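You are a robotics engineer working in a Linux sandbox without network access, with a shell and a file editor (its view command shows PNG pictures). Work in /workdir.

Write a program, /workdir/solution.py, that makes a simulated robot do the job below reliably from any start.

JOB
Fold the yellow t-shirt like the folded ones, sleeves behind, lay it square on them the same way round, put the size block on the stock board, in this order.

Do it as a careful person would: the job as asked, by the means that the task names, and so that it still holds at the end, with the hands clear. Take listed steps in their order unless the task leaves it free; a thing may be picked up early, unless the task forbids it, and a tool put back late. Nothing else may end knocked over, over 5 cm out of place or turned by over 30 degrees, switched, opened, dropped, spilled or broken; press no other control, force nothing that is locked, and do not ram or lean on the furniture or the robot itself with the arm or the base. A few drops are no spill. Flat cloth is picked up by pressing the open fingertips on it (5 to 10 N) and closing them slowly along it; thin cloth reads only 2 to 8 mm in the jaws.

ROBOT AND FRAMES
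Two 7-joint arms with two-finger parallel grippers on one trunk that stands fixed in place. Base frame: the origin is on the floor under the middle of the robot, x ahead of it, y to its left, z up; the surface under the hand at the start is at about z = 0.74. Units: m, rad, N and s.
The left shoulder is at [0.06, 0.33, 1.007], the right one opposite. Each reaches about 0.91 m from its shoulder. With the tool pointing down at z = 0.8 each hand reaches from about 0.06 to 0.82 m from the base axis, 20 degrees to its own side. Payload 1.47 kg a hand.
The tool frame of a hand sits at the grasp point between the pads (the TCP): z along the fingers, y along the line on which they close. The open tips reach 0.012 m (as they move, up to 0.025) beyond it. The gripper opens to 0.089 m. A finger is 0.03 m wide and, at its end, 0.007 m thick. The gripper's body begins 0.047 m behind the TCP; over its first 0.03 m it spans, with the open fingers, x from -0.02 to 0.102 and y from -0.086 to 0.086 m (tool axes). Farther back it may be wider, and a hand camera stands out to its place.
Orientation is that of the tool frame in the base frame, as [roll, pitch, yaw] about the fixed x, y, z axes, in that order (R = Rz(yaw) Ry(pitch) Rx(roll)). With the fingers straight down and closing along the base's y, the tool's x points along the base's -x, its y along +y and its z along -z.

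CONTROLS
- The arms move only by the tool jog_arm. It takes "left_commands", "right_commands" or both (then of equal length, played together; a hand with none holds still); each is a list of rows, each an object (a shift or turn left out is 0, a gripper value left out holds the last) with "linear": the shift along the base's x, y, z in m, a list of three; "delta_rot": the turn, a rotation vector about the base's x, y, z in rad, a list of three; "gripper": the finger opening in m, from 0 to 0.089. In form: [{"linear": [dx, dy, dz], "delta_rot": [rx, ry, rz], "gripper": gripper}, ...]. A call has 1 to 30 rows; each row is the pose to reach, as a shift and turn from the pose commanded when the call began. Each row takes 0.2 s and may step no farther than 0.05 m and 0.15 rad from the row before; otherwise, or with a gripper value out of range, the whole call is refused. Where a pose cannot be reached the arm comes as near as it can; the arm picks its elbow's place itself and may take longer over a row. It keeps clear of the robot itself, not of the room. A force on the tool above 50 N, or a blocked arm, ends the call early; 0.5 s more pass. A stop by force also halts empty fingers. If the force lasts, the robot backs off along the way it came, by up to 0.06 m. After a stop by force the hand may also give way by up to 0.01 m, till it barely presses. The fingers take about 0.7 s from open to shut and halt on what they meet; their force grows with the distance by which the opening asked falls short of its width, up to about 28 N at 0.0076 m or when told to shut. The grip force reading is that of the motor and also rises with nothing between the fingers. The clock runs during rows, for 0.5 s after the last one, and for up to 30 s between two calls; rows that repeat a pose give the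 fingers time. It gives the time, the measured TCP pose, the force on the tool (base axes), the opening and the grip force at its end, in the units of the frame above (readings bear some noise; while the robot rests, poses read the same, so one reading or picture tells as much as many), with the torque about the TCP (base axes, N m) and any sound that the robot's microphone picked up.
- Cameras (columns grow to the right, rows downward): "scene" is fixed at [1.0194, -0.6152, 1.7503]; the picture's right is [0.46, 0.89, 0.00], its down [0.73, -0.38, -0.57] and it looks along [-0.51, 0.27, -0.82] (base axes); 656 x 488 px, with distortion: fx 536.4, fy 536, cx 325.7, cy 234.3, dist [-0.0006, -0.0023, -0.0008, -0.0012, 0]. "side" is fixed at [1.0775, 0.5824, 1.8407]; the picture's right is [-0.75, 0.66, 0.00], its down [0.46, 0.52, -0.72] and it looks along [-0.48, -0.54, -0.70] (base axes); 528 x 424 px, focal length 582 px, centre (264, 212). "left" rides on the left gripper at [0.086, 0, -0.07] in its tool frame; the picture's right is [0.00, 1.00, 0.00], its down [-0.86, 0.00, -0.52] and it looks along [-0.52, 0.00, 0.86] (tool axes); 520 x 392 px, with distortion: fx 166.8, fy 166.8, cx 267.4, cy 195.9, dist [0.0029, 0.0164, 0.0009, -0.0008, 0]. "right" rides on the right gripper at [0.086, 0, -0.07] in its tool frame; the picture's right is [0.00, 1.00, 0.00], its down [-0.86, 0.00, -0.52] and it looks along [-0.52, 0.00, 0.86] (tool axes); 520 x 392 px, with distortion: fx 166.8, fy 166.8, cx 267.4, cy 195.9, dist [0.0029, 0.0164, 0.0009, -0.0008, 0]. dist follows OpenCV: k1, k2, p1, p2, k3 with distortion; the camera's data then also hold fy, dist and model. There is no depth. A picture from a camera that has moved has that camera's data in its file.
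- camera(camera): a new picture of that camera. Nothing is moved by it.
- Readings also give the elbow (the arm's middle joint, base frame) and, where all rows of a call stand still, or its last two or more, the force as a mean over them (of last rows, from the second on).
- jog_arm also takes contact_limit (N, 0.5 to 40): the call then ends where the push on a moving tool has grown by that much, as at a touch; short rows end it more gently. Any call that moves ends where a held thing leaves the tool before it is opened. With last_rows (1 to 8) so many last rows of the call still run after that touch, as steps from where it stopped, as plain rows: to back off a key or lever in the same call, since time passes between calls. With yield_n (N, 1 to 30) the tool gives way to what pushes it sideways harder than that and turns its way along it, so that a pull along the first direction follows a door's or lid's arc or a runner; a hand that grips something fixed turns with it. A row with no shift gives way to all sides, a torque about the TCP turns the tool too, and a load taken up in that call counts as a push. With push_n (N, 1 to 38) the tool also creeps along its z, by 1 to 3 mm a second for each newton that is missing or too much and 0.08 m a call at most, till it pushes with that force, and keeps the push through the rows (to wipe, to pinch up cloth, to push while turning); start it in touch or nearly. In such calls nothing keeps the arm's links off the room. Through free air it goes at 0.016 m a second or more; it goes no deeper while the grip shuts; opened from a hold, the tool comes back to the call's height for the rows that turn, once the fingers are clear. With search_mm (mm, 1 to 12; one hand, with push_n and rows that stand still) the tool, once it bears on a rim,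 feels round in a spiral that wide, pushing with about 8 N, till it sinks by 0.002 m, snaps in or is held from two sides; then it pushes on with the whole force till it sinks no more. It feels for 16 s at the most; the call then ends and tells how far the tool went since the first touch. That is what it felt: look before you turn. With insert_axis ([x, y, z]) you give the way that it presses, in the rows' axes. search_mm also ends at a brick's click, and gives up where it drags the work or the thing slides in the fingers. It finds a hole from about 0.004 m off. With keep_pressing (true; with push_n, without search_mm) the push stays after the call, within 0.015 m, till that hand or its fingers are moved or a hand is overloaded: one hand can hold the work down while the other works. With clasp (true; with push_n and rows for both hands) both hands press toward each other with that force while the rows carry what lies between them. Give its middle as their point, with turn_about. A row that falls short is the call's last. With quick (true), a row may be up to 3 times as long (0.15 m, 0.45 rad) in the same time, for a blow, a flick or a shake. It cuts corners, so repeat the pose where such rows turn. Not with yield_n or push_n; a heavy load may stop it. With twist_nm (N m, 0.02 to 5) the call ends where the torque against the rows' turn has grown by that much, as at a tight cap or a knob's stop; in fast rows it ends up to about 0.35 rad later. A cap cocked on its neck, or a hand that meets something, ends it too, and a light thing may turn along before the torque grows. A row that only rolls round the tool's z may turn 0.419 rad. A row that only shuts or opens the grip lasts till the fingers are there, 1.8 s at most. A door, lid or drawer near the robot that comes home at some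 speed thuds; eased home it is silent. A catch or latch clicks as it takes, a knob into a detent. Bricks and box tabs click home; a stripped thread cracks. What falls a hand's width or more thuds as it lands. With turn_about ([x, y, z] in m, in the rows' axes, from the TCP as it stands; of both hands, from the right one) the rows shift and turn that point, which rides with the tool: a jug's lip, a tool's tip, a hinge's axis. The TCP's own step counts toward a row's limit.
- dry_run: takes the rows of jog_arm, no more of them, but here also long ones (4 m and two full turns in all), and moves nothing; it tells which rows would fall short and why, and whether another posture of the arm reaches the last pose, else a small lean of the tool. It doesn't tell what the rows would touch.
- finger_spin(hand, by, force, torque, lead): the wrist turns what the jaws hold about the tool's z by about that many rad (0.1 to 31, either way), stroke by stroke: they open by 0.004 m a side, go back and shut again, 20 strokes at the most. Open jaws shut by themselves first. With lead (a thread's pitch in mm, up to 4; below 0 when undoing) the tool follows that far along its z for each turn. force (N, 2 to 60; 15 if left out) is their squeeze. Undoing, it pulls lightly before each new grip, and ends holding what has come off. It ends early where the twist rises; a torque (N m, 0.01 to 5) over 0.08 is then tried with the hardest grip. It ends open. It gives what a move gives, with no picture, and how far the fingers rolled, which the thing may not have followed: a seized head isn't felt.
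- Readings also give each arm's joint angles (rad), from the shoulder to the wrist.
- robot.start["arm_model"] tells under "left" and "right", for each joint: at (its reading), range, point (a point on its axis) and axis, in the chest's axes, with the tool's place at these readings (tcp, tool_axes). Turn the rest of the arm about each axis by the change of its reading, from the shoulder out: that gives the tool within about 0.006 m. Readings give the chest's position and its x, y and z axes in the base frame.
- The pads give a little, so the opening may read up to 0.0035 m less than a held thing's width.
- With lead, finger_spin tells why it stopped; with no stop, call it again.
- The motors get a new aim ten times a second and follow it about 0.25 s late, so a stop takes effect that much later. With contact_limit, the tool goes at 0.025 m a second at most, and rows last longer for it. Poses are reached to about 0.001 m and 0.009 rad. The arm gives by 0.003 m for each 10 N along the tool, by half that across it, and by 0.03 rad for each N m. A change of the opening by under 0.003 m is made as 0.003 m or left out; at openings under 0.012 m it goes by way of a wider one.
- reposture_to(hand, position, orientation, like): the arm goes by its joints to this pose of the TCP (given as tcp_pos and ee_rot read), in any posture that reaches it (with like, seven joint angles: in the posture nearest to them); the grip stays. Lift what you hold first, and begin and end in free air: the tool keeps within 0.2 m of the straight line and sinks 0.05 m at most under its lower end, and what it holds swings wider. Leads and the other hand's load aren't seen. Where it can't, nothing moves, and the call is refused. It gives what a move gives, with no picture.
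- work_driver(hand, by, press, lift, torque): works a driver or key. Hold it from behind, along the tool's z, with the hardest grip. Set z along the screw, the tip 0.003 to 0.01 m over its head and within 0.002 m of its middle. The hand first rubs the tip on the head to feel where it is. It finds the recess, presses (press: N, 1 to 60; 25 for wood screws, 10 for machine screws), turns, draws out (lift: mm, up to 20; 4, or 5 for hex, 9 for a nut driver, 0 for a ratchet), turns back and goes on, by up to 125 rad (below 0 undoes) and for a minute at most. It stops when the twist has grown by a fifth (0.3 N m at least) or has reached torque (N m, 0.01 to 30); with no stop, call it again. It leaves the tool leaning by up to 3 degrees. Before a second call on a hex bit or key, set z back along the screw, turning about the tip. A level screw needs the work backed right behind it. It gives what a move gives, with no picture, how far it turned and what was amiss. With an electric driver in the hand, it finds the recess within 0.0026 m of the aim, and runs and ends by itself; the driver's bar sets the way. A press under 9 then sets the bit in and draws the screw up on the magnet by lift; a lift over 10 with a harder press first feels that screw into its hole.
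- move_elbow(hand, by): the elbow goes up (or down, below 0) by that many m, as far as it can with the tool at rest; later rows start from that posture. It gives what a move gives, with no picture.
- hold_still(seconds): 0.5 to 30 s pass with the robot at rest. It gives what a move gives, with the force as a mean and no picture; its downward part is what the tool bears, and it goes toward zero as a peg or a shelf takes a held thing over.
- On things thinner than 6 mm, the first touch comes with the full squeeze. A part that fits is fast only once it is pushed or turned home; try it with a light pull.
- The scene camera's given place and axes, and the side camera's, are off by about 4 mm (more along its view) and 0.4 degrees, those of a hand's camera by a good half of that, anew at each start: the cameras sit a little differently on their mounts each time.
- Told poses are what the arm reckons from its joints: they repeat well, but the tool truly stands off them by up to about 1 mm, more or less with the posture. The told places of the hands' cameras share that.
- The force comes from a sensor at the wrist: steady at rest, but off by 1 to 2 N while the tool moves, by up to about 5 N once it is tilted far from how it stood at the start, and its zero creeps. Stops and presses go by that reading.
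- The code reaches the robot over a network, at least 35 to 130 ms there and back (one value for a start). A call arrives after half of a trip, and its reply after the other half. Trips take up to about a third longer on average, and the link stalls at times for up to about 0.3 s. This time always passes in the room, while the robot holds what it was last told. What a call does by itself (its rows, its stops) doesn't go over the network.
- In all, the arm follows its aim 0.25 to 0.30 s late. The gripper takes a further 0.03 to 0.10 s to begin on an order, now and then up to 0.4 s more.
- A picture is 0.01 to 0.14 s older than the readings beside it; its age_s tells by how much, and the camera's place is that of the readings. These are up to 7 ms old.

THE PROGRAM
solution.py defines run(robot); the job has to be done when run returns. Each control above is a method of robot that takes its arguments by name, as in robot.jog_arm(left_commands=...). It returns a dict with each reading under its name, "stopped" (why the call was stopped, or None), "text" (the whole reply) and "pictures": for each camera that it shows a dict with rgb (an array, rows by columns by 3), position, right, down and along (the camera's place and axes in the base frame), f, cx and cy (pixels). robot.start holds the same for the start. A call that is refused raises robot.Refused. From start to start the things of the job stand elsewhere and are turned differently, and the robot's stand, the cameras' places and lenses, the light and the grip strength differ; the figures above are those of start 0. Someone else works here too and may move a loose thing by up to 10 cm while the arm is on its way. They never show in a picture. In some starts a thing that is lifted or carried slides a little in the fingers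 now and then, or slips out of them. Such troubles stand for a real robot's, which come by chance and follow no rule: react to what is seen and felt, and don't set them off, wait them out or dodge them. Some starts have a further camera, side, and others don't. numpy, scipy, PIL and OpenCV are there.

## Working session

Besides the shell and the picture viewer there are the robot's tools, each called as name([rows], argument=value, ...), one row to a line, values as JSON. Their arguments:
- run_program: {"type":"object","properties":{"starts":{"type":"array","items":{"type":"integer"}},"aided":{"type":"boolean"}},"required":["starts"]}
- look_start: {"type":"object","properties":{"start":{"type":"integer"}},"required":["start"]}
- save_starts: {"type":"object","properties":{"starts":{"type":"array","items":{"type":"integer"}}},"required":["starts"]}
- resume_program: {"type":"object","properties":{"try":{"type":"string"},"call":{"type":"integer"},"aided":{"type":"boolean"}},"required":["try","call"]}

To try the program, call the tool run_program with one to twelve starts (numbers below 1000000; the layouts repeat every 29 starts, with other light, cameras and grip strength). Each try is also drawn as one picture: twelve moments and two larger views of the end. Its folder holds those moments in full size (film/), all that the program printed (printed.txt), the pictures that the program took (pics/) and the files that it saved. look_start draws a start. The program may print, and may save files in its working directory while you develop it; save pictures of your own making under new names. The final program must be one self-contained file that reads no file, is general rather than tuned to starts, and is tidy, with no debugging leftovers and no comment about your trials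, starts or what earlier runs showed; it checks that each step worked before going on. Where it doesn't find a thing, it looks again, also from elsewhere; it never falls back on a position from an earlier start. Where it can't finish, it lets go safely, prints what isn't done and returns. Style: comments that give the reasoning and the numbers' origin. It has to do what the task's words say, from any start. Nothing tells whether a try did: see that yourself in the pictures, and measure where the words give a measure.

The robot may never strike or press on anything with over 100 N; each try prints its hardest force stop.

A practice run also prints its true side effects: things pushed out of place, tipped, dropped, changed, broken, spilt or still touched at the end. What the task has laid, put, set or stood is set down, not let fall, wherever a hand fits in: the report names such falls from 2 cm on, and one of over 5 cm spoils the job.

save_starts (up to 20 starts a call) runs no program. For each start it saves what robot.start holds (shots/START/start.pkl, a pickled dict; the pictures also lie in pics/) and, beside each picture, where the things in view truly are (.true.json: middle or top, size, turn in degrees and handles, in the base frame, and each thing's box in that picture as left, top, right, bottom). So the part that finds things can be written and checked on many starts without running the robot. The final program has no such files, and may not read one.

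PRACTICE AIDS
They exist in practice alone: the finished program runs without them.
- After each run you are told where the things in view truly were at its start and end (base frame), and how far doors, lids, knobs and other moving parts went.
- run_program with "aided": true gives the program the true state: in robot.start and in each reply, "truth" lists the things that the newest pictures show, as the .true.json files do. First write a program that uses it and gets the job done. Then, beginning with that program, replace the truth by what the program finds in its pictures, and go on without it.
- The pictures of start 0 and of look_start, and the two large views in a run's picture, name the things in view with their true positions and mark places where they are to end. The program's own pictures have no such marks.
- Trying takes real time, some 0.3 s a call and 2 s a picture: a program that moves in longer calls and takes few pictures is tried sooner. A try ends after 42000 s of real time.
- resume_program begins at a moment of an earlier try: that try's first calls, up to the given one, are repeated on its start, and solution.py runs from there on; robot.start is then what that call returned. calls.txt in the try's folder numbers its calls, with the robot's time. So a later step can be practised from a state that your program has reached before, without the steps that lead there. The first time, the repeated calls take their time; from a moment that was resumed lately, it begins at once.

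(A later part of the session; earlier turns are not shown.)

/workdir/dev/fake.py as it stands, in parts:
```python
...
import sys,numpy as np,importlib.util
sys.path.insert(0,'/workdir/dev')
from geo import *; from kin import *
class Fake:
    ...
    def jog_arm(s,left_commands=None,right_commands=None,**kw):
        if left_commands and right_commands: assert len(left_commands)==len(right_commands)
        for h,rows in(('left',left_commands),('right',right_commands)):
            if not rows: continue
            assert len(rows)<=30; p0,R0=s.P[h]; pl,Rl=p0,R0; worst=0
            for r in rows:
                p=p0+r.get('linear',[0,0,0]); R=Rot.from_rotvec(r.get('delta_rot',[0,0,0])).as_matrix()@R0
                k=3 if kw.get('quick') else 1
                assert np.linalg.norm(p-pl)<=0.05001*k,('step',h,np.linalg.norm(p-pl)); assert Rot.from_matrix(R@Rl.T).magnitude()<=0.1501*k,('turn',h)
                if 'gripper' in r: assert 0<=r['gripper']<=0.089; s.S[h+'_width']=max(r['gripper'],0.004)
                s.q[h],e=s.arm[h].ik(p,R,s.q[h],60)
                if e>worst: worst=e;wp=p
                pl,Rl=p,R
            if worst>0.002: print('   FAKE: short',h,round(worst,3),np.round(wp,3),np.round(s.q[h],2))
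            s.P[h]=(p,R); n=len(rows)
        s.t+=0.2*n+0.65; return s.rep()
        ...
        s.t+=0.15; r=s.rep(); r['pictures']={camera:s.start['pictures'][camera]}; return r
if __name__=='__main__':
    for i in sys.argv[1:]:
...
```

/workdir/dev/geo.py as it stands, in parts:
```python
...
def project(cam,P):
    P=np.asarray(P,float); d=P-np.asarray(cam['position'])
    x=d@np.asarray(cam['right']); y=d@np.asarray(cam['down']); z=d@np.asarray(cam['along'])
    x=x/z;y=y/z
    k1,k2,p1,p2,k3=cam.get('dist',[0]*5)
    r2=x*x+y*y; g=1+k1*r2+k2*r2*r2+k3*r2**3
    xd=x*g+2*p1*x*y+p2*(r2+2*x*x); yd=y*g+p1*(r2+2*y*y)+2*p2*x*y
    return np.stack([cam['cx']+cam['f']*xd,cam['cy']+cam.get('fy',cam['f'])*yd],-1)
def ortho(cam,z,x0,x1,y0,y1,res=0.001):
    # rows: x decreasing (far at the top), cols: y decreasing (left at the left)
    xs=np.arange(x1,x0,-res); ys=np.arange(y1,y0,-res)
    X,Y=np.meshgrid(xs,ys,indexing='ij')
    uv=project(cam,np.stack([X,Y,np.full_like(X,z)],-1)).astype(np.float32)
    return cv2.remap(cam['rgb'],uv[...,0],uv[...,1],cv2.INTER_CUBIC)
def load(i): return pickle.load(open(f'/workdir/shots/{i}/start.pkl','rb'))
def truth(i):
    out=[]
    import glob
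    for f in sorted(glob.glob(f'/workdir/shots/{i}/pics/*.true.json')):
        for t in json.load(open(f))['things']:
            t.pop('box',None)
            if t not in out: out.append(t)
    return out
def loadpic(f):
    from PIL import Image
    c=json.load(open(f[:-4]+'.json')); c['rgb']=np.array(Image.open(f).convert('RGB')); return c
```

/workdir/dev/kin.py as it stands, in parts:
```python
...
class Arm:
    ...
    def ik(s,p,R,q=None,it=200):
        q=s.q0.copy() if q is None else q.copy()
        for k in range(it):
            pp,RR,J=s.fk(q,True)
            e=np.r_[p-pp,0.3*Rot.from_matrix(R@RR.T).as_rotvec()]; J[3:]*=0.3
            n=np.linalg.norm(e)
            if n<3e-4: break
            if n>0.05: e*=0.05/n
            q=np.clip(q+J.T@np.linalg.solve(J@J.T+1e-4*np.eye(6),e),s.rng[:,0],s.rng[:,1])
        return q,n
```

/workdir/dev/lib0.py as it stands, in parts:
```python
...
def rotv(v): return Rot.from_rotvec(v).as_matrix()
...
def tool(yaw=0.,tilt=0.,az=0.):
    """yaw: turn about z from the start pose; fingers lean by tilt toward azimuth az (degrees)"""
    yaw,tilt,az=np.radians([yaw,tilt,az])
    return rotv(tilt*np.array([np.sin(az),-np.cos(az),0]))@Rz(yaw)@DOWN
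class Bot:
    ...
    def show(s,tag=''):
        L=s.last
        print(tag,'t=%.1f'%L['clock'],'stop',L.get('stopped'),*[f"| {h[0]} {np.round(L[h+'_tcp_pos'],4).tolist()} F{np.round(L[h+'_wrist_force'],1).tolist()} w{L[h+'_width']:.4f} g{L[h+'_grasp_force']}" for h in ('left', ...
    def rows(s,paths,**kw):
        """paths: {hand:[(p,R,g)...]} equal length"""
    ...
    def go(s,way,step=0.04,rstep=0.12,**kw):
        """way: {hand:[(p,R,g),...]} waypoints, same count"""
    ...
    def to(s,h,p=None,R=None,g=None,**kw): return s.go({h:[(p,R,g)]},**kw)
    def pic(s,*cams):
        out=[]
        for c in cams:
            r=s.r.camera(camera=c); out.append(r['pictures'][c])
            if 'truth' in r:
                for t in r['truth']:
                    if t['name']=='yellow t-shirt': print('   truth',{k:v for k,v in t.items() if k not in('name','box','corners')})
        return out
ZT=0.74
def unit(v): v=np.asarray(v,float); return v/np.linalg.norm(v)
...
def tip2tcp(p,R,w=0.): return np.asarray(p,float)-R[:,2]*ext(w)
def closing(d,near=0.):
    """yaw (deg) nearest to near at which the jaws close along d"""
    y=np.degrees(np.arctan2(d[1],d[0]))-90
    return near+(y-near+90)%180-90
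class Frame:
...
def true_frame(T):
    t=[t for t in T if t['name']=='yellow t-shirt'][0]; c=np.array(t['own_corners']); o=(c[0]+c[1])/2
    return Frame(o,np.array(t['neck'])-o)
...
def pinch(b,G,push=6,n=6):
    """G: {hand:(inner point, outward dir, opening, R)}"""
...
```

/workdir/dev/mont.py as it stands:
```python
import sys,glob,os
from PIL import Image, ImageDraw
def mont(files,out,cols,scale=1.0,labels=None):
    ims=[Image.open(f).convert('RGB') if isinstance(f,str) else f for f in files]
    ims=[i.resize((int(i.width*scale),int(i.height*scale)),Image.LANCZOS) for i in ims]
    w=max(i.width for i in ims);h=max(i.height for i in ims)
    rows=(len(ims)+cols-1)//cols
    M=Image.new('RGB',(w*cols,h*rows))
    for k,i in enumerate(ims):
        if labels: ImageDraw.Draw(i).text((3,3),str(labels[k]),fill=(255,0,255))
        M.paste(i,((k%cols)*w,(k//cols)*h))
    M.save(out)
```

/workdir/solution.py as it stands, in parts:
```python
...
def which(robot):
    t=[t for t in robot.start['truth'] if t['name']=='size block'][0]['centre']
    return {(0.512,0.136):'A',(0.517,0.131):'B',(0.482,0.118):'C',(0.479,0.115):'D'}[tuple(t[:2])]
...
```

```bash
cd /workdir; cat > dev/ov.py <<'E'
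"""ov.py out cols file... : top-down views of pictures (scene/side) or crops (hand cameras)"""
import sys; sys.path.insert(0,'/workdir/dev')
from mont import mont
from geo import *
from PIL import Image
import os
def view(f,box=(0.28,0.92,-0.62,0.1),res=0.0012,z=0.745):
    c=loadpic(f)
    if f.endswith('scene.png') or f.endswith('side.png'):
        im=ortho(c,z,*box,res).copy()
        for x in np.arange(0.3,1.05,0.1):
            for y in np.arange(-0.9,0.35,0.1):
                r=int(round((box[1]-x)/res)); cc=int(round((box[3]-y)/res)); cv2.circle(im,(cc,r),1,(0,255,255),-1)
        return Image.fromarray(im)
    return Image.fromarray(c['rgb']).crop((100,40,435,300)).resize((600,466),Image.LANCZOS)
if __name__=='__main__':
    fs=sys.argv[2:]; kw={}
    if os.environ.get('BOX'): kw['box']=eval(os.environ['BOX'])
    if os.environ.get('RES'): kw['res']=float(os.environ['RES'])
    if os.environ.get('Z'): kw['z']=float(os.environ['Z'])
    mont([view(f,**kw) for f in fs],'/workdir/dev/m2.png',int(sys.argv[1]),labels=[f.replace('runs/','').replace('/pics','') for f in fs])
E
ls runs/004*/pics/ | grep png | grep -v 000 | tr '\n' ' '; python3 dev/ov.py 3 $(ls runs/004_start13/pics/*scene.png | tail -1) $(ls runs/004_start3/pics/*scene.png | tail -1) $(ls runs/004_start18/pics/*scene.png | tail -1) $(ls runs/004_start7/pics/*right.png | sed -n 2,3p) $(ls runs/004_start7/pics/*scene.png | tail -1)
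```

```text
005_scene.png 007_scene.png 009_scene.png 006_right.png 007_left.png 009_scene.png 012_scene.png 005_scene.png 007_scene.png 009_scene.png 005_right.png 007_right.png 010_scene.png 014_right.png 016_right.png 020_scene.png 
```

View /workdir/dev/m2.png

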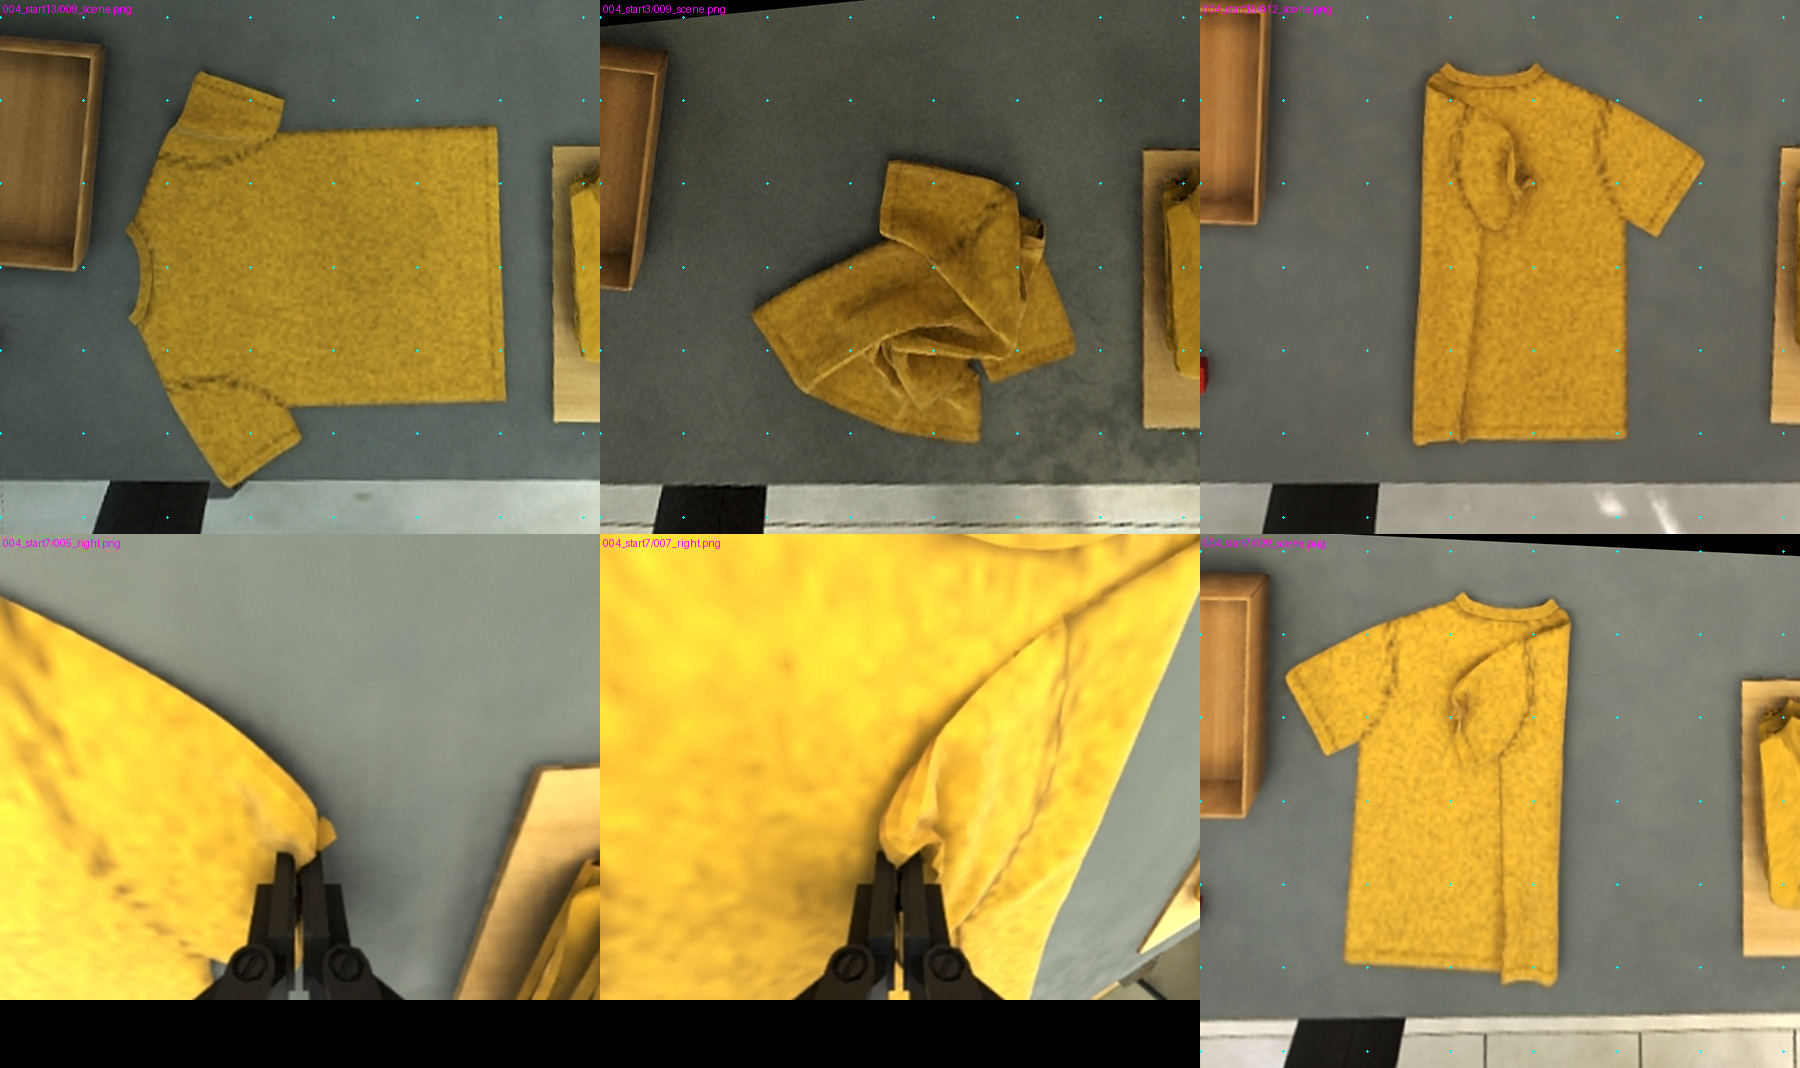

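```bash
cd /workdir; cat > dev/col.py <<'E'
import sys; sys.path.insert(0,'/workdir/dev')
from geo import *
def samp(c,P):
    uv=project(c,P); im=cv2.GaussianBlur(c['rgb'],(0,0),1.0).astype(float)
    ok=(uv[:,0]>1)&(uv[:,0]<im.shape[1]-2)&(uv[:,1]>1)&(uv[:,1]<im.shape[0]-2)
    uv=uv[ok].round().astype(int); return np.median(im[uv[:,1],uv[:,0]],0) if len(uv) else np.full(3,np.nan)
g=np.array([[a,b,0] for a in(-1,0,1) for b in(-1,0,1)],float)
for i in range(29):
    d=load(i);T=truth(i); out=f'{i:2d}'
    s=np.array([t for t in T if t['name']=='yellow t-shirt'][0]['centre'])
    b=[t for t in T if t['name']=='stock board'][0]; bc=np.array(b.get('top',b.get('centre'))); a=np.radians(b['yaw']+90); u=np.array([np.cos(a),np.sin(a),0])
    k=np.array([t for t in T if t['name']=='size block'][0]['centre'])
    for cam in ('scene','right'):
        c=d['pictures'][cam]
        tab=samp(c,(s+bc)/2*[0,1,0]+[bc[0]-0.2,-0.06,0.74]+g*0.01)
        out+=f' | tab{tab.round().astype(int)}'
        for n,P in (('sh',s+g*0.05*[1,1,0]-[0.08,0,0]),('bd',bc-u*0.14+g*0.01),('bin',s*[1,1,0]+[0.12,0.39,0.745]+g*0.02),('blk',k+[0,0,0.005]+g*0.008)):
            v=samp(c,P)/tab; 
            if cam=='right' and n in('bin','blk'): continue
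            out+=f' {n} {v[1]/v[0]:.2f} {v[2]/v[0]:.2f} {v[0]:.1f}'
    print(out)
E
python3 dev/col.py
```

```text
 0 | tab[97 99 90] sh 0.75 0.22 2.1 bd 0.78 0.46 2.1 bin 0.71 0.40 1.8 blk 0.33 0.28 1.9 | tab[102 105  94] sh 0.75 0.24 2.1 bd 0.77 0.48 2.2
 1 | tab[123 121 108] sh 0.76 0.27 1.8 bd 0.81 0.54 2.0 bin 0.70 0.38 1.5 blk 0.27 0.24 1.6 | tab[104 106  96] sh 0.76 0.24 1.9 bd 0.78 0.47 2.2
 2 | tab[107 112  99] sh 0.75 0.23 2.0 bd 0.78 0.51 2.1 bin 0.69 0.38 1.6 blk 0.27 0.23 1.7 | tab[112 113 102] sh 0.76 0.24 2.1 bd 0.78 0.46 2.1
 3 | tab[95 94 80] sh 0.75 0.23 1.7 bd 0.81 0.50 1.9 bin 0.70 0.37 1.4 blk 0.17 0.11 0.9 | tab[83 79 64] sh 0.72 0.23 2.1 bd 0.78 0.46 2.2
 4 | tab[88 88 77] sh 0.75 0.24 2.0 bd 0.79 0.49 2.1 bin 0.67 0.35 1.3 blk 0.36 0.29 1.7 | tab[92 93 81] sh 0.73 0.22 2.1 bd 0.77 0.44 2.1
 5 | tab[105 112  98] sh 0.75 0.24 2.0 bd 0.78 0.52 2.0 bin 0.73 0.41 1.9 blk 0.34 0.28 1.9 | tab[114 121 107] sh 0.74 0.23 1.9 bd 0.78 0.48 2.1
 6 | tab[102 109 108] sh 0.73 0.24 1.7 bd 0.80 0.54 1.9 bin 0.70 0.38 1.2 blk 0.32 0.26 1.5 | tab[ 93 100  97] sh 0.73 0.23 2.0 bd 0.77 0.45 2.2
 7 | tab[121 123 111] sh 0.75 0.25 2.0 bd 0.79 0.52 2.1 bin 0.72 0.42 1.8 blk 0.20 0.17 1.1 | tab[167 174 157] sh 0.96 0.35 1.5 bd 0.96 0.63 1.5
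 8 | tab[88 92 88] sh 0.74 0.27 2.1 bd 0.78 0.49 2.2 bin 0.68 0.38 1.8 blk 0.69 0.66 1.3 | tab[ 96 102 102] sh 0.75 0.23 2.1 bd 0.78 0.46 2.2
 9 | tab[99 97 87] sh 0.75 0.22 1.9 bd 0.80 0.52 2.1 bin 0.69 0.39 1.6 blk 0.36 0.30 1.6 | tab[103 102  89] sh 0.75 0.23 2.0 bd 0.78 0.47 2.2
10 | tab[109 107 100] sh 0.72 0.24 1.7 bd 0.81 0.56 1.9 bin 0.69 0.38 1.3 blk 0.25 0.23 1.3 | tab[83 84 80] sh 0.73 0.22 2.1 bd 0.79 0.46 2.1
11 | tab[98 98 87] sh 0.74 0.23 1.9 bd 0.80 0.53 2.1 bin 0.67 0.37 1.2 blk 0.22 0.17 1.5 | tab[107 107  96] sh 0.76 0.25 2.0 bd 0.78 0.47 2.1
12 | tab[ 95 102  95] sh 0.75 0.27 2.1 bd 0.78 0.50 2.2 bin 0.72 0.42 1.9 blk 0.20 0.16 1.5 | tab[135 123 106] sh 0.78 0.25 1.9 bd 0.87 0.53 1.9
13 | tab[108 119 112] sh 0.74 0.22 1.7 bd 0.79 0.53 2.1 bin 0.69 0.38 1.3 blk 0.28 0.23 1.4 | tab[92 99 90] sh 0.73 0.23 2.0 bd 0.76 0.45 2.1
14 | tab[91 94 87] sh 0.73 0.23 1.9 bd 0.80 0.53 2.1 bin 0.69 0.39 1.5 blk 0.34 0.29 1.6 | tab[70 73 65] sh 0.69 0.22 2.1 bd 0.75 0.44 2.2
15 | tab[121 130 118] sh 0.76 0.27 1.9 bd 0.81 0.54 2.0 bin 0.71 0.40 1.5 blk 0.52 0.46 1.8 | tab[114 129 115] sh 0.74 0.23 1.8 bd 0.77 0.47 2.0
16 | tab[101 106 103] sh 0.74 0.23 2.0 bd 0.78 0.49 2.2 bin 0.71 0.40 1.6 blk 0.22 0.18 1.6 | tab[102 113 110] sh 0.74 0.23 2.0 bd 0.77 0.46 2.2
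17 | tab[90 90 76] sh 0.71 0.22 1.7 bd 0.78 0.49 2.0 bin 0.68 0.38 1.3 blk 0.39 0.37 1.7 | tab[87 89 77] sh 0.70 0.23 1.9 bd 0.74 0.43 2.1
18 | tab[99 97 88] sh 0.75 0.22 2.0 bd 0.80 0.50 2.2 bin 0.71 0.40 1.8 blk 0.31 0.25 1.8 | tab[ 97 101  94] sh 0.74 0.23 2.1 bd 0.77 0.46 2.2
19 | tab[109 105  86] sh 0.76 0.23 1.9 bd 0.81 0.54 2.0 bin 0.69 0.38 1.6 blk 0.27 0.23 1.3 | tab[ 98 100  83] sh 0.74 0.23 2.0 bd 0.77 0.45 2.0
20 | tab[84 89 76] sh 0.73 0.25 2.2 bd 0.76 0.46 2.2 bin 0.69 0.38 2.0 blk 0.45 0.40 1.9 | tab[102 106  89] sh 0.75 0.23 2.0 bd 0.77 0.46 2.1
21 | tab[93 91 75] sh 0.74 0.22 2.0 bd 0.77 0.45 2.0 bin 0.68 0.37 1.6 blk 0.30 0.27 1.4 | tab[91 92 76] sh 0.76 0.24 2.0 bd 0.78 0.46 2.0
22 | tab[111 119 110] sh 0.75 0.24 1.9 bd 0.80 0.56 2.0 bin 0.70 0.40 1.6 blk 0.33 0.29 1.6 | tab[100 113 107] sh 0.75 0.26 2.0 bd 0.77 0.47 2.0
23 | tab[87 92 85] sh 0.75 0.24 2.0 bd 0.78 0.47 2.1 bin 0.69 0.38 1.7 blk 0.27 0.24 1.8 | tab[109 111 100] sh 0.75 0.23 1.9 bd 0.78 0.48 2.1
24 | tab[88 91 81] sh 0.75 0.25 2.0 bd 0.79 0.50 2.0 bin 0.72 0.39 1.8 blk 0.41 0.36 1.9 | tab[117 123 111] sh 0.75 0.25 2.1 bd 0.78 0.46 2.1
25 | tab[133 136 122] sh 0.77 0.24 1.9 bd 0.83 0.52 1.9 bin 0.70 0.38 1.7 blk 0.41 0.33 1.8 | tab[127 135 120] sh 0.75 0.24 2.0 bd 0.78 0.48 2.0
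26 | tab[75 77 68] sh 0.70 0.22 1.8 bd 0.78 0.53 2.2 bin 0.69 0.39 1.4 blk 0.35 0.29 1.6 | tab[68 70 63] sh 0.70 0.22 2.0 bd 0.74 0.43 2.2
27 | tab[122 125 115] sh 0.76 0.25 1.8 bd 0.84 0.57 1.8 bin nan nan nan blk 0.47 0.46 1.5 | tab[94 97 89] sh 0.74 0.23 2.0 bd 0.78 0.46 2.2
28 | tab[110 114  93] sh 0.75 0.22 2.1 bd 0.78 0.47 2.1 bin 0.66 0.36 1.3 blk 0.22 0.18 1.6 | tab[111 109  86] sh 0.76 0.22 2.0 bd 0.79 0.48 2.2
```

```bash
cd /workdir; cat > dev/vis0.py <<'E'
def project(cam,P):
    d=np.asarray(P,float)-cam['position']; z=np.maximum(d@cam['along'],1e-3)
    x=d@cam['right']/z; y=d@cam['down']/z
    k1,k2,p1,p2,k3=cam.get('dist',[0]*5)
    r2=x*x+y*y; g=1+k1*r2+k2*r2*r2+k3*r2**3
    xd=x*g+2*p1*x*y+p2*(r2+2*x*x); yd=y*g+p1*(r2+2*y*y)+2*p2*x*y
    return np.stack([cam['cx']+cam['f']*xd,cam['cy']+cam.get('fy',cam['f'])*yd],-1)
def cloth_points(cam,z,near,res=0.0015):
    X,Y=np.meshgrid(np.arange(0.2,1.05,res),np.arange(-1.0,0.3,res),indexing='ij')
    uv=project(cam,np.stack([X,Y,np.full_like(X,z)],-1)).astype(np.float32)
    im=cv2.remap(cv2.GaussianBlur(cam['rgb'],(0,0),0.7),uv[...,0],uv[...,1],cv2.INTER_LINEAR).astype(np.float32)+1
    grey=(im.min(2)>0.7*im.max(2))&(im.min(2)>40)&(X>0.42)&(Y>-0.8)&(Y<0.1)
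    im/=np.median(im[grey],0)
    m=((im[...,2]<0.45*im[...,1])&(im[...,1]>0.55*im[...,0])).astype(np.uint8)
    m=cv2.morphologyEx(cv2.morphologyEx(m,cv2.MORPH_OPEN,np.ones((3,3))),cv2.MORPH_CLOSE,np.ones((7,7)))
    n,lab,st,cen=cv2.connectedComponentsWithStats(m)
    best=min((k for k in range(1,n) if st[k,4]*res*res>0.015),key=lambda k:np.hypot(X[lab==k].mean()-near[0],Y[lab==k].mean()-near[1]))
    c=max(cv2.findContours((lab==best).astype(np.uint8),cv2.RETR_EXTERNAL,cv2.CHAIN_APPROX_NONE)[0],key=len)
    f=np.zeros_like(m); cv2.drawContours(f,[c],0,1,-1)
    return np.stack([X[f>0],Y[f>0]],1)
def box(P,u,band=(0.1,0.9)):
    """frame on the centre line, origin at the low end; length, width"""
    F=Frame(P.mean(0),u)
    for _ in range(2):
        U=(P-F.o)@F.u; V=(P-F.o)@F.v; e=np.linspace(*(U.min()+np.ptp(U)*np.array(band)),13)
        S=np.array([[(a+c)/2,V[(U>a)&(U<c)].min(),V[(U>a)&(U<c)].max()] for a,c in zip(e,e[1:])])
        k,m=np.polyfit(S[:,0],S[:,1:].mean(1),1); F=Frame(F.o+m*F.v,F.u+k*F.v)
    U=(P-F.o)@F.u; V=(P-F.o)@F.v; mid=abs(V)<0.02
    lo,hi=U[mid].min(),U[mid].max()
    print('   box len mid %.3f all %.3f width %.3f..%.3f ang %.1f'%(hi-lo,np.ptp(U),S[0,2]-S[0,1],S[-1,2]-S[-1,1],np.degrees(np.arctan2(F.u[1],F.u[0]))),np.round(F.o+lo*F.u,3))
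    return Frame(F.o+lo*F.u,F.u),hi-lo
E
python3 - <<'E' > dev/which.py
import sys; sys.path.insert(0,'/workdir/dev')
from geo import *
D={}
for i in range(29):
    D[tuple([t for t in truth(i) if t['name']=='size block'][0]['centre'][:2])]=i
print('IDX=',D)
print("def which(robot): return IDX[tuple([t for t in robot.start['truth'] if t['name']=='size block'][0]['centre'][:2])]")
E
cat > dev/e3.py <<'E'
SH={'left':np.array([0.06,0.33]),'right':np.array([0.06,-0.33])}
def lean_for(h,p): return float(np.clip((np.linalg.norm(p[:2]-SH[h])-0.67)*230,0,35))
def yawd(R): return np.degrees(np.arctan2(-R[1,0],-R[0,0]))%360
def sleeve(b,F,side,var):
    h='right'; vf=0.09
    tip=np.array([0.343,0.26]); low=np.array([0.252,0.207]); n=np.array([-0.503,0.864]); wipe=var.endswith('w')
    if var.startswith('tip'): g=np.array([0.338,0.243]); n=np.array([0,1.]); w=0.026
    elif var.startswith('mid'): g=(tip+low)/2-0.014*n; w=0.024
    elif var.startswith('up'): g=tip*0.75+low*0.25-0.014*n; w=0.024
    elif var.startswith('low'): g=tip*0.25+low*0.75-0.014*n; w=0.024
    p=F(g[0],side*g[1]); d=F.d(n[0],side*n[1]); q=F(g[0],side*(2*vf-g[1]+0.006)); d1=F.d(n[0],-side*n[1])
    def lean(R,p):
        a=R[:,1]; out=np.cross(a,[0,0,1]); s=np.sign(out[:2]@(p[:2]-SH[h]))
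        return rotv(np.cross([0,0,-1],s*out)*np.radians(lean_for(h,p)))@R
    y0=closing(d,180); R0=lean(tool(y0),p); y1=closing(d1,y0) if n[0]==0 else y0+np.degrees(np.arctan2(np.cross(d,-d1)[2],d@-d1))
    R1=rotv(np.cross([0,0,1],d1)*np.radians(25))@lean(tool(y1),q)
    pinch(b,{h:(p,d,w,R0)},n=4); b.pic('right')
    fold(b,{h:(p,q,R1)},n=12); b.pic('right')
    P,R=b.cmd[h]; z=np.array([0,0,1.])
    if wipe: b.go({h:[(P+0.002*z,R,0.02),(P+0.003*z,R,0.02),(P+d1*0.025+0.002*z,R,0.02),(P+d1*0.05+0.002*z,R,0.02),(P+d1*0.06+0.08*z,R,0.02)]})
    else: b.go({h:[(P+0.002*z,R,0.02),(P+0.004*z,R,0.02),(P+d1*0.01+0.03*z,R,0.02),(P+d1*0.01+0.08*z,R,0.02)]})
    b.show('released'); b.pic('right')
def fold(b,A,n=12,hk=0.8,hend=0.015):
    paths={}
    for h,(p,q,R1) in A.items():
        R0=b.cmd[h][1]; r=np.linalg.norm((q-p)[:2])/2; P=[]; w=Rot.from_matrix(R1@R0.T).as_rotvec(); h0=max(p[2]-ZT,0.003)
        for t in np.linspace(0,1,n+1)[1:]:
            a=np.pi*t; s=(1-np.cos(a))/2*0.5+t*0.5
            x=p+(q-p)*s; x[2]=ZT+h0+(hend-h0)*t+hk*r*np.sin(a); R=rotv(w*t)@R0
            P.append((tip2tcp(x,R),R,None))
        paths[h]=P
    b.rows(paths); b.show('arc')
PLAN={13:('tip','tipw','H1',0.03),16:('mid','midw','H1',0.045),19:('upw','up','H2',0.03),11:('loww','low','H1',0.02),4:('midw','upw','H2',0.045),
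      3:('tipw','tip','H3',0.03),7:('midw','mid','H3',0.045),18:('up','upw','H4',0.03)}
def run(robot):
    b=Bot(robot); T=robot.start['truth']; F=true_frame(T); i=which(robot); s1,s2,H,K=PLAN[i]; print(i,PLAN[i]); z=np.array([0,0,1.])
    c=np.array([t for t in T if t['name']=='yellow t-shirt'][0]['centre'][:2]); near=F.u[0]<0
    off=F(0.2475,0)[:2]-cloth_points(robot.start['pictures']['scene'],0.743,c).mean(0); print('off',off)
    bd=[t for t in T if t['name']=='stock board'][0]; a=np.radians(bd['yaw']+91); B=Frame(bd.get('top',bd.get('centre')),[np.cos(a),np.sin(a)]); B=Frame(B(0.036,0.002),B.u)
    def look(u): return box(cloth_points(b.pic('scene')[0],0.747,c)+off,u)
    def park(): b.to('right',[0.33,-0.5,0.93],tool(yawd(b.cmd['right'][1])),step=0.05)
    b.go({'right':[(b.cmd['right'][0]+[0.03,0,-0.02],tool(90),None),(b.cmd['right'][0]+[0.06,0,-0.04],tool(180),None)],'left':[([0.35,0.15,1.0],tool(135 if H in('H2','H4') else 0),None),([0.3,0.3,1.0],tool(270 if H in('H2','H4') else 0),None)]},rstep=0.42,step=0.1,quick=True)
    sr=1 if near else -1
    sleeve(b,F,sr,s1); sleeve(b,F,-sr,s2)
    P=b.cmd['right'][0]; b.to('right',[0.33,-0.42,0.90],tool(90),step=0.08,rstep=0.3,quick=True)
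    S,L=look(F.u*(-1 if near else 1)); drag=0.13
    if H in('H1','H3'): G={'right':(0.015,0,90)}
    else: G={'right':(0.015 if H=='H4' else 0.012,-0.07,90),'left':(0.015 if H=='H4' else 0.012,0.07,270)}
    ang=np.degrees(np.arctan2(S.u[1],S.u[0]))
    pinch(b,{h:(S(u,v),-S.d(1,0),0.026,tool(y+ang)) for h,(u,v,y) in G.items()},n=4); b.pic(*G)
    b.go({h:[(tip2tcp(S(u-drag,v,0.03),b.cmd[h][1]),None,None)] for h,(u,v,y) in G.items()},step=0.03); b.show('dragged')
    P=cloth_points(b.pic('scene')[0],0.747,c)+off; U=(P-S.o)@S.u; V=(P-S.o)@S.v; far=U[abs(V)<0.02].max(); print('far',far,L-drag)
    A={}
    for h,(u,v,y) in G.items():
        q=S(far+(0.010 if near else -0.010)-u,v); R1=b.cmd[h][1]
        if h=='left': dd=unit(np.r_[q[:2]-SH[h],0]); R1=rotv(np.cross([0,0,-1],dd)*np.radians(lean_for(h,q)))@R1
        A[h]=(S(u-drag,v,0.03),q,R1)
    fold(b,A,n=20,hk=0.7,hend=0.022); b.pic('scene')
    b.go({h:[(b.cmd[h][0]+0.002*z,None,0.02),(b.cmd[h][0]+0.003*z,None,0.02),(b.cmd[h][0]+S.d(1,0)*0.02+0.003*z,None,0.02),(b.cmd[h][0]+S.d(1,0)*0.025+0.02*z,None,0.02),(b.cmd[h][0]+0.08*z,None,0.02)] for h in G}); b.show('released')
    y=90 if near else 270
    b.go({'right':[([0.45,-0.35,0.90],tool((90+y)/2),None),([0.33,-0.42,0.90],tool(y),None)],'left':[([0.35,0.15,0.95],None,None),([0.3,0.3,1.0],None,None)]},step=0.08,rstep=0.3,quick=True)
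    S,L=look(S.u); ang=np.degrees(np.arctan2(S.u[1],S.u[0])); h='right'; ba=np.degrees(np.arctan2(B.u[1],B.u[0]))
    p=S(K,0,0.010); pinch(b,{h:(p,-S.d(1,0),K+0.015,tool(y+ang))},n=6,push=9); b.pic('right')
    def at(p,R): return (tip2tcp(p,R),R,None)
    b.go({h:[at(S(K+0.02,0,0.08),tool(y+ang)),at(S(K+0.08,0,0.2),tool(y+ang)),at(S(K+0.1,0,0.31),tool(y+ang))]},step=0.035); b.show('hang'); b.pic('scene','side')
    mid=(S(K+0.1,0,0.31)+B(0.13,0,0.31))/2
    b.go({h:[at(mid,tool((y+ang+90+ba)/2,20,ba)),at(B(0.13,0,0.29),tool(90+ba,45,ba))]},step=0.035,rstep=0.14); b.show('over'); b.pic('scene','side')
    e=-0.1145+K*0.6
    b.go({h:[at(B(0.10,0,0.235),tool(90+ba,45,ba)),at(B(0.0,0,0.145),tool(90+ba,45,ba))]},step=0.025); b.pic('scene','side')
    b.go({h:[at(B(e+0.03,0,0.085),tool(90+ba,45,ba)),at(B(e,0,0.064),tool(90+ba,45,ba))]},step=0.02); b.show('laid'); b.pic('scene','side')
    P,R=b.cmd[h]; b.go({h:[(P+0.002*z,R,0.02),(P+0.005*z,R,0.035),(P+0.005*z,R,0.035),(P-B.d(1,0)*0.05+0.02*z,R,0.035),(P-B.d(1,0)*0.08+0.1*z,R,0.035)]},step=0.03); b.show('free'); b.pic('scene')
    b.to(h,B(0.0,0,0.3),tool(180+ba,15,ba),step=0.08,rstep=0.3,quick=True); b.pic('right')
    b.to(h,[0.3,-0.4,1.0],step=0.1,quick=True); b.pic('scene','side')
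E
cat dev/lib0.py dev/vis0.py dev/which.py dev/e3.py > solution.py; python3 dev/fake.py 13 16 19 11 4 3 7 18 2>&1 | grep -E "FAKE|==|Err|File|off|free" | cut -c1-150
```

```text
== start 13
off [-0.02288229  0.0022031 ]
   FAKE: short right 0.046 [ 0.823 -0.245  0.787] [-2.95 -0.66  3.05  1.69  0.07  0.75  1.59]
   FAKE: short right 0.529 [ 0.823 -0.245  0.867] [-3.05 -1.97  3.05 -0.05  0.06  2.1   1.67]
   FAKE: short right 0.602 [ 0.33 -0.42  0.9 ] [-3.05 -2.02  2.83 -0.05 -0.74  3.11  0.9 ]
   FAKE: short right 0.592 [ 0.349 -0.381  0.883] [-3.05 -2.02  3.04 -0.05  0.38  2.97  2.04]
   FAKE: short right 0.546 [ 0.406 -0.262  0.776] [-3.05 -2.02  3.02 -0.05  0.37  2.94  2.03]
   FAKE: short right 0.593 [ 0.493 -0.259  0.935] [-3.05 -1.54  3.05 -0.05  0.3   2.89  1.88]
   FAKE: short right 0.807 [ 0.728 -0.66   1.048] [-3.05 -1.85  3.05 -0.05 -0.4   2.56  0.7 ]
   FAKE: short right 0.853 [ 0.682 -0.661  0.978] [-3.05 -2.02  3.05 -0.05 -0.66  2.62  0.55]
   FAKE: short right 0.81 [ 0.585 -0.663  0.891] [-3.05 -2.02  3.05 -0.05 -0.72  2.65  0.54]
   FAKE: short right 0.832 [ 0.422 -0.666  0.922] [-3.05 -2.02  3.05 -0.05 -0.96  2.76  0.35]
free t=56.3 real 1  | l [0.3, 0.3, 1.0] F[0.0, 0.0, 0.0] w0.0888 | r [0.4218, -0.6658, 0.9217] F[0.0, 0.0, 0.0] w0.0350
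   FAKE: short right 0.816 [ 0.454 -0.665  0.941] [-3.05 -1.77  3.05 -0.05 -0.58  2.59 -0.93]
   FAKE: short right 0.695 [ 0.3 -0.4  1. ] [-3.05 -2.02  2.98 -0.05 -1.27  3.11 -1.22]
== start 16
off [-0.01568154 -0.00137937]
   FAKE: short right 0.11 [ 0.822 -0.251  0.787] [-3.   -1.17  3.05  0.81  0.07  1.22  1.63]
   FAKE: short right 0.112 [ 0.842 -0.251  0.79 ] [-3.01 -1.07  3.05  0.73  0.07  1.35  1.63]
   FAKE: short right 0.031 [ 0.72  -0.667  1.048] [-3.05 -0.99  1.78  1.21  1.74  1.46  0.16]
   FAKE: short right 0.006 [ 0.71  -0.67   1.029] [-3.   -1.03  1.79  1.74  1.82  1.5  -0.31]
   FAKE: short right 0.007 [ 0.511 -0.727  0.822] [-3.05 -1.25  1.74  1.91  2.    1.71 -0.52]
   FAKE: short right 0.047 [ 0.434 -0.749  0.922] [-3.05 -1.13  1.53  1.95  1.79  1.9  -0.55]
free t=56.5 real 1  | l [0.3, 0.3, 1.0] F[0.0, 0.0, 0.0] w0.0887 | r [0.434, -0.7492, 0.9217] F[0.0, 0.0, 0.0] w0.0350
   FAKE: short right 0.068 [ 0.612 -0.698  1.04 ] [-3.05 -1.04  1.58  1.06  1.35  1.77 -1.35]
== start 19
off [-0.02113587  0.01454754]
   FAKE: short left 0.338 [ 0.817 -0.181  0.782] [-2.57 -1.88  3.05  0.04  0.04  1.02  2.16]
   FAKE: short right 0.043 [ 0.825 -0.329  0.787] [ 0.    1.83 -0.   -0.05  0.    1.77  1.6 ]
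   FAKE: short left 0.322 [ 0.842 -0.182  0.802] [-2.53 -1.32  3.05  0.57  0.07  0.73  2.12]
   FAKE: short right 0.51 [ 0.837 -0.329  0.837] [ 0.    1.9  -0.   -0.05  0.    2.09  1.6 ]
free t=59.7 real 1  | l [0.3, 0.3, 1.0] F[0.0, 0.0, 0.0] w0.0200 | r [0.4218, -0.6658, 0.9217] F[0.0, 0.0, 0.0] w0.0350
== start 11
off [-0.02116153 -0.00250867]
   FAKE: short right 0.125 [ 0.824 -0.28   0.787] [-3.02 -0.95  3.05  1.17  0.07  1.01  1.72]
   FAKE: short right 0.376 [ 0.844 -0.282  0.79 ] [-3.04 -1.19  3.05  0.66  0.06  1.49  1.74]
free t=56.7 real 1  | l [0.3, 0.3, 1.0] F[0.0, 0.0, 0.0] w0.0888 | r [0.4138, -0.679, 0.9217] F[0.0, 0.0, 0.0] w0.0350
== start 4
off [-0.02703882 -0.00080468]
   FAKE: short left 0.172 [ 0.772 -0.16   0.843] [-2.57 -1.67  3.05  0.06  0.07  0.79  2.26]
   FAKE: short right 0.25 [ 0.818 -0.304  0.817] [ 0.04  1.23  0.    0.64 -0.    1.27  1.49]
   FAKE: short left 0.459 [ 0.829 -0.152  0.802] [-2.54 -1.25  3.05  0.63  0.09  0.65  2.24]
   FAKE: short right 0.191 [ 0.834 -0.302  0.789] [ 0.04  1.69  0.   -0.05 -0.    1.86  1.48]
   FAKE: short right 0.003 [ 0.779 -0.309  0.872] [-0.15 -0.59 -0.17  2.76 -0.11  0.96  1.34]
free t=60.1 real 1  | l [0.3, 0.3, 1.0] F[0.0, 0.0, 0.0] w0.0200 | r [0.4296, -0.685, 0.9217] F[0.0, 0.0, 0.0] w0.0350
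== start 3
off [ 0.02717951 -0.00992011]
   FAKE: short right 0.006 [ 0.738 -0.129  0.858] [ 0.53  1.22 -0.36  0.51 -0.09  1.51  0.39]
   FAKE: short right 0.148 [ 0.82  -0.258  0.816] [ 0.09  1.03 -0.    1.01  0.    1.09  1.68]
   FAKE: short right 0.289 [ 0.847 -0.259  0.837] [ 0.09  1.27 -0.    0.36  0.    1.51  1.68]
   FAKE: short right 0.609 [ 0.33 -0.42  0.9 ] [-0.41  2.06 -0.04 -0.05 -0.45  3.11 -2.48]
   FAKE: short right 0.603 [ 0.35  -0.386  0.887] [ 0.34  2.06  0.06 -0.05 -0.32  2.94 -1.57]
   FAKE: short right 0.55 [ 0.431 -0.25   0.776] [ 0.42  2.06  0.12 -0.05 -0.48  2.88 -1.7 ]
   FAKE: short right 0.589 [ 0.504 -0.252  0.905] [ 0.33  1.52  0.18 -0.05 -0.52  2.77 -1.7 ]
   FAKE: short right 0.643 [ 0.728 -0.66   1.048] [-0.29  1.69  0.53 -0.05 -0.19  2.39  0.81]
   FAKE: short right 0.76 [ 0.598 -0.663  0.903] [-0.35  1.98  0.64 -0.05 -0.09  2.75  0.64]
   FAKE: short right 0.784 [ 0.558 -0.663  0.867] [-0.37  2.06  0.74 -0.05 -0.07  2.84  0.45]
   FAKE: short right 0.794 [ 0.432 -0.666  0.895] [-0.44  2.01  0.77 -0.05 -0.19  3.    0.35]
free t=59.7 real 2  | l [0.3, 0.3, 1.0] F[0.0, 0.0, 0.0] w0.0889 | r [0.4218, -0.6658, 0.9217] F[0.0, 0.0, 0.0] w0.0350
   FAKE: short right 0.724 [ 0.454 -0.665  0.941] [-0.33  1.53  0.47 -0.05 -0.53  2.34 -0.82]
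   FAKE: short right 0.707 [ 0.3 -0.4  1. ] [-0.29  2.06 -0.02 -0.05 -1.1   3.11 -1.58]
== start 7
off [ 0.02604005 -0.0090911 ]
   FAKE: short right 0.436 [ 0.833 -0.268  0.787] [-3.05 -1.9   3.05 -0.03  0.06  1.98  1.73]
   FAKE: short right 0.461 [ 0.853 -0.269  0.79 ] [-3.05 -1.75  3.05  0.01  0.07  1.99  1.72]
   FAKE: short right 0.599 [ 0.33 -0.42  0.9 ] [-3.05 -2.02  3.   -0.05 -0.93  3.11 -2.41]
   FAKE: short right 0.592 [ 0.352 -0.385  0.886] [-3.05 -2.02  3.02 -0.05  0.39  2.9  -0.97]
   FAKE: short right 0.53 [ 0.442 -0.243  0.773] [-3.05 -2.02  2.98 -0.05  0.38  2.86 -0.98]
   FAKE: short right 0.575 [ 0.522 -0.247  0.905] [-3.05 -1.48  3.03 -0.05  0.26  2.74 -1.21]
   FAKE: short right 0.805 [ 0.728 -0.66   1.048] [-3.05 -1.83  3.05 -0.05 -0.38  2.57  0.73]
   FAKE: short right 0.853 [ 0.682 -0.661  0.978] [-3.05 -2.02  3.05 -0.05 -0.66  2.62  0.55]
   FAKE: short right 0.81 [ 0.587 -0.663  0.891] [-3.05 -2.02  3.05 -0.05 -0.71  2.65  0.54]
   FAKE: short right 0.831 [ 0.431 -0.666  0.922] [-3.05 -2.02  3.05 -0.05 -0.95  2.75  0.36]
free t=59.3 real 2  | l [0.3, 0.3, 1.0] F[0.0, 0.0, 0.0] w0.0889 | r [0.4308, -0.6656, 0.9217] F[0.0, 0.0, 0.0] w0.0350
   FAKE: short right 0.815 [ 0.462 -0.665  0.941] [-3.05 -1.77  3.05 -0.05 -0.58  2.59 -0.93]
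   FAKE: short right 0.696 [ 0.3 -0.4  1. ] [-3.05 -2.02  2.98 -0.05 -1.27  3.11 -1.22]
== start 18
off [ 0.02702831 -0.00199608]
   FAKE: short left 0.521 [ 0.809 -0.185  0.812] [ 0.59  2.02 -0.   -0.05  0.    1.27  2.13]
   FAKE: short right 0.056 [ 0.814 -0.333  0.816] [-0.    0.91 -0.    1.22  0.    1.    1.61]
   FAKE: short left 0.576 [ 0.823 -0.185  0.862] [ 0.59  2.02 -0.   -0.05  0.    1.48  2.13]
   FAKE: short right 0.224 [ 0.829 -0.333  0.867] [-0.    1.53 -0.    0.11  0.    1.76  1.61]
   FAKE: short left 0.914 [0.308 0.275 0.992] [ 2.   -2.02  3.05 -0.05  1.8   2.6   2.57]
   FAKE: short right 0.006 [ 0.781 -0.335  0.871] [-0.1  -0.59 -0.22  2.76 -0.15  0.97 -1.77]
free t=62.5 real 1  | l [0.3, 0.3, 1.0] F[0.0, 0.0, 0.0] w0.0200 | r [0.4219, -0.6922, 0.9217] F[0.0, 0.0, 0.0] w0.0350
```

```bash
cd /workdir; sed -i 's/F(0.2475,0)/F(0.2235,0)/; s/far=U\[abs(V)<0.02\].max(); print(.far.,far,L-drag)/far=U[abs(V)<0.02].max(); print("far",far,L-drag); far=min(far,L-drag+0.02)/' dev/e3.py
python3 - <<'E'
s=open('/workdir/dev/kin.py').read()
s=s.replace("            q=np.clip(q+J.T@np.linalg.solve(J@J.T+1e-4*np.eye(6),e),s.rng[:,0],s.rng[:,1])",
"            Jp=J.T@np.linalg.inv(J@J.T+2e-4*np.eye(6)); g=np.zeros(7); g[2]=-0.3*q[2]; g[4]=-0.05*q[4]; g[3]=0.3*max(0.5-q[3],0)\n            q=np.clip(q+Jp@e+(np.eye(7)-Jp@J)@g*(k<20),s.rng[:,0],s.rng[:,1])")
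open('/workdir/dev/kin.py','w').write(s)
s=open('/workdir/dev/fake.py').read()
s=s.replace("                if e>worst","                if e>0.002:\n                    az=np.arctan2(p[1]-s.arm[h].pt[0][1],p[0]-0.06)*s.arm[h].ax[0][2]\n                    for j7 in (-2,0,2):\n                        q2,e2=s.arm[h].ik(p,R,np.array([az,0.6,0,1.5,0,0.9,j7]),100)\n                        if e2<e: s.q[h],e=q2,e2\n                if e>worst")
open('/workdir/dev/fake.py','w').write(s)
E
cat dev/lib0.py dev/vis0.py dev/which.py dev/e3.py > solution.py; python3 dev/fake.py 13 16 19 11 4 3 7 18 2>&1 | grep -E "FAKE|==|Err|File|off" | cut -c1-150
```

```text
== start 13
off [0.00110339 0.00303209]
== start 16
off [ 0.00831768 -0.00118583]
== start 19
off [0.00283608 0.0133876 ]
   FAKE: short left 0.012 [ 0.756 -0.179  0.802] [ 0.65  1.18 -0.    0.76  0.    0.59  2.19]
== start 11
off [ 0.00266277 -0.00540734]
== start 4
off [-0.00321492  0.00209731]
== start 3
off [ 0.0031822  -0.00956071]
   FAKE: short right 0.005 [ 0.738 -0.129  0.858] [ 0.52  1.29 -0.42  0.4  -0.03  1.56  0.37]
== start 7
off [ 0.0020882  -0.00757166]
== start 18
off [ 0.00304674 -0.00105563]
```

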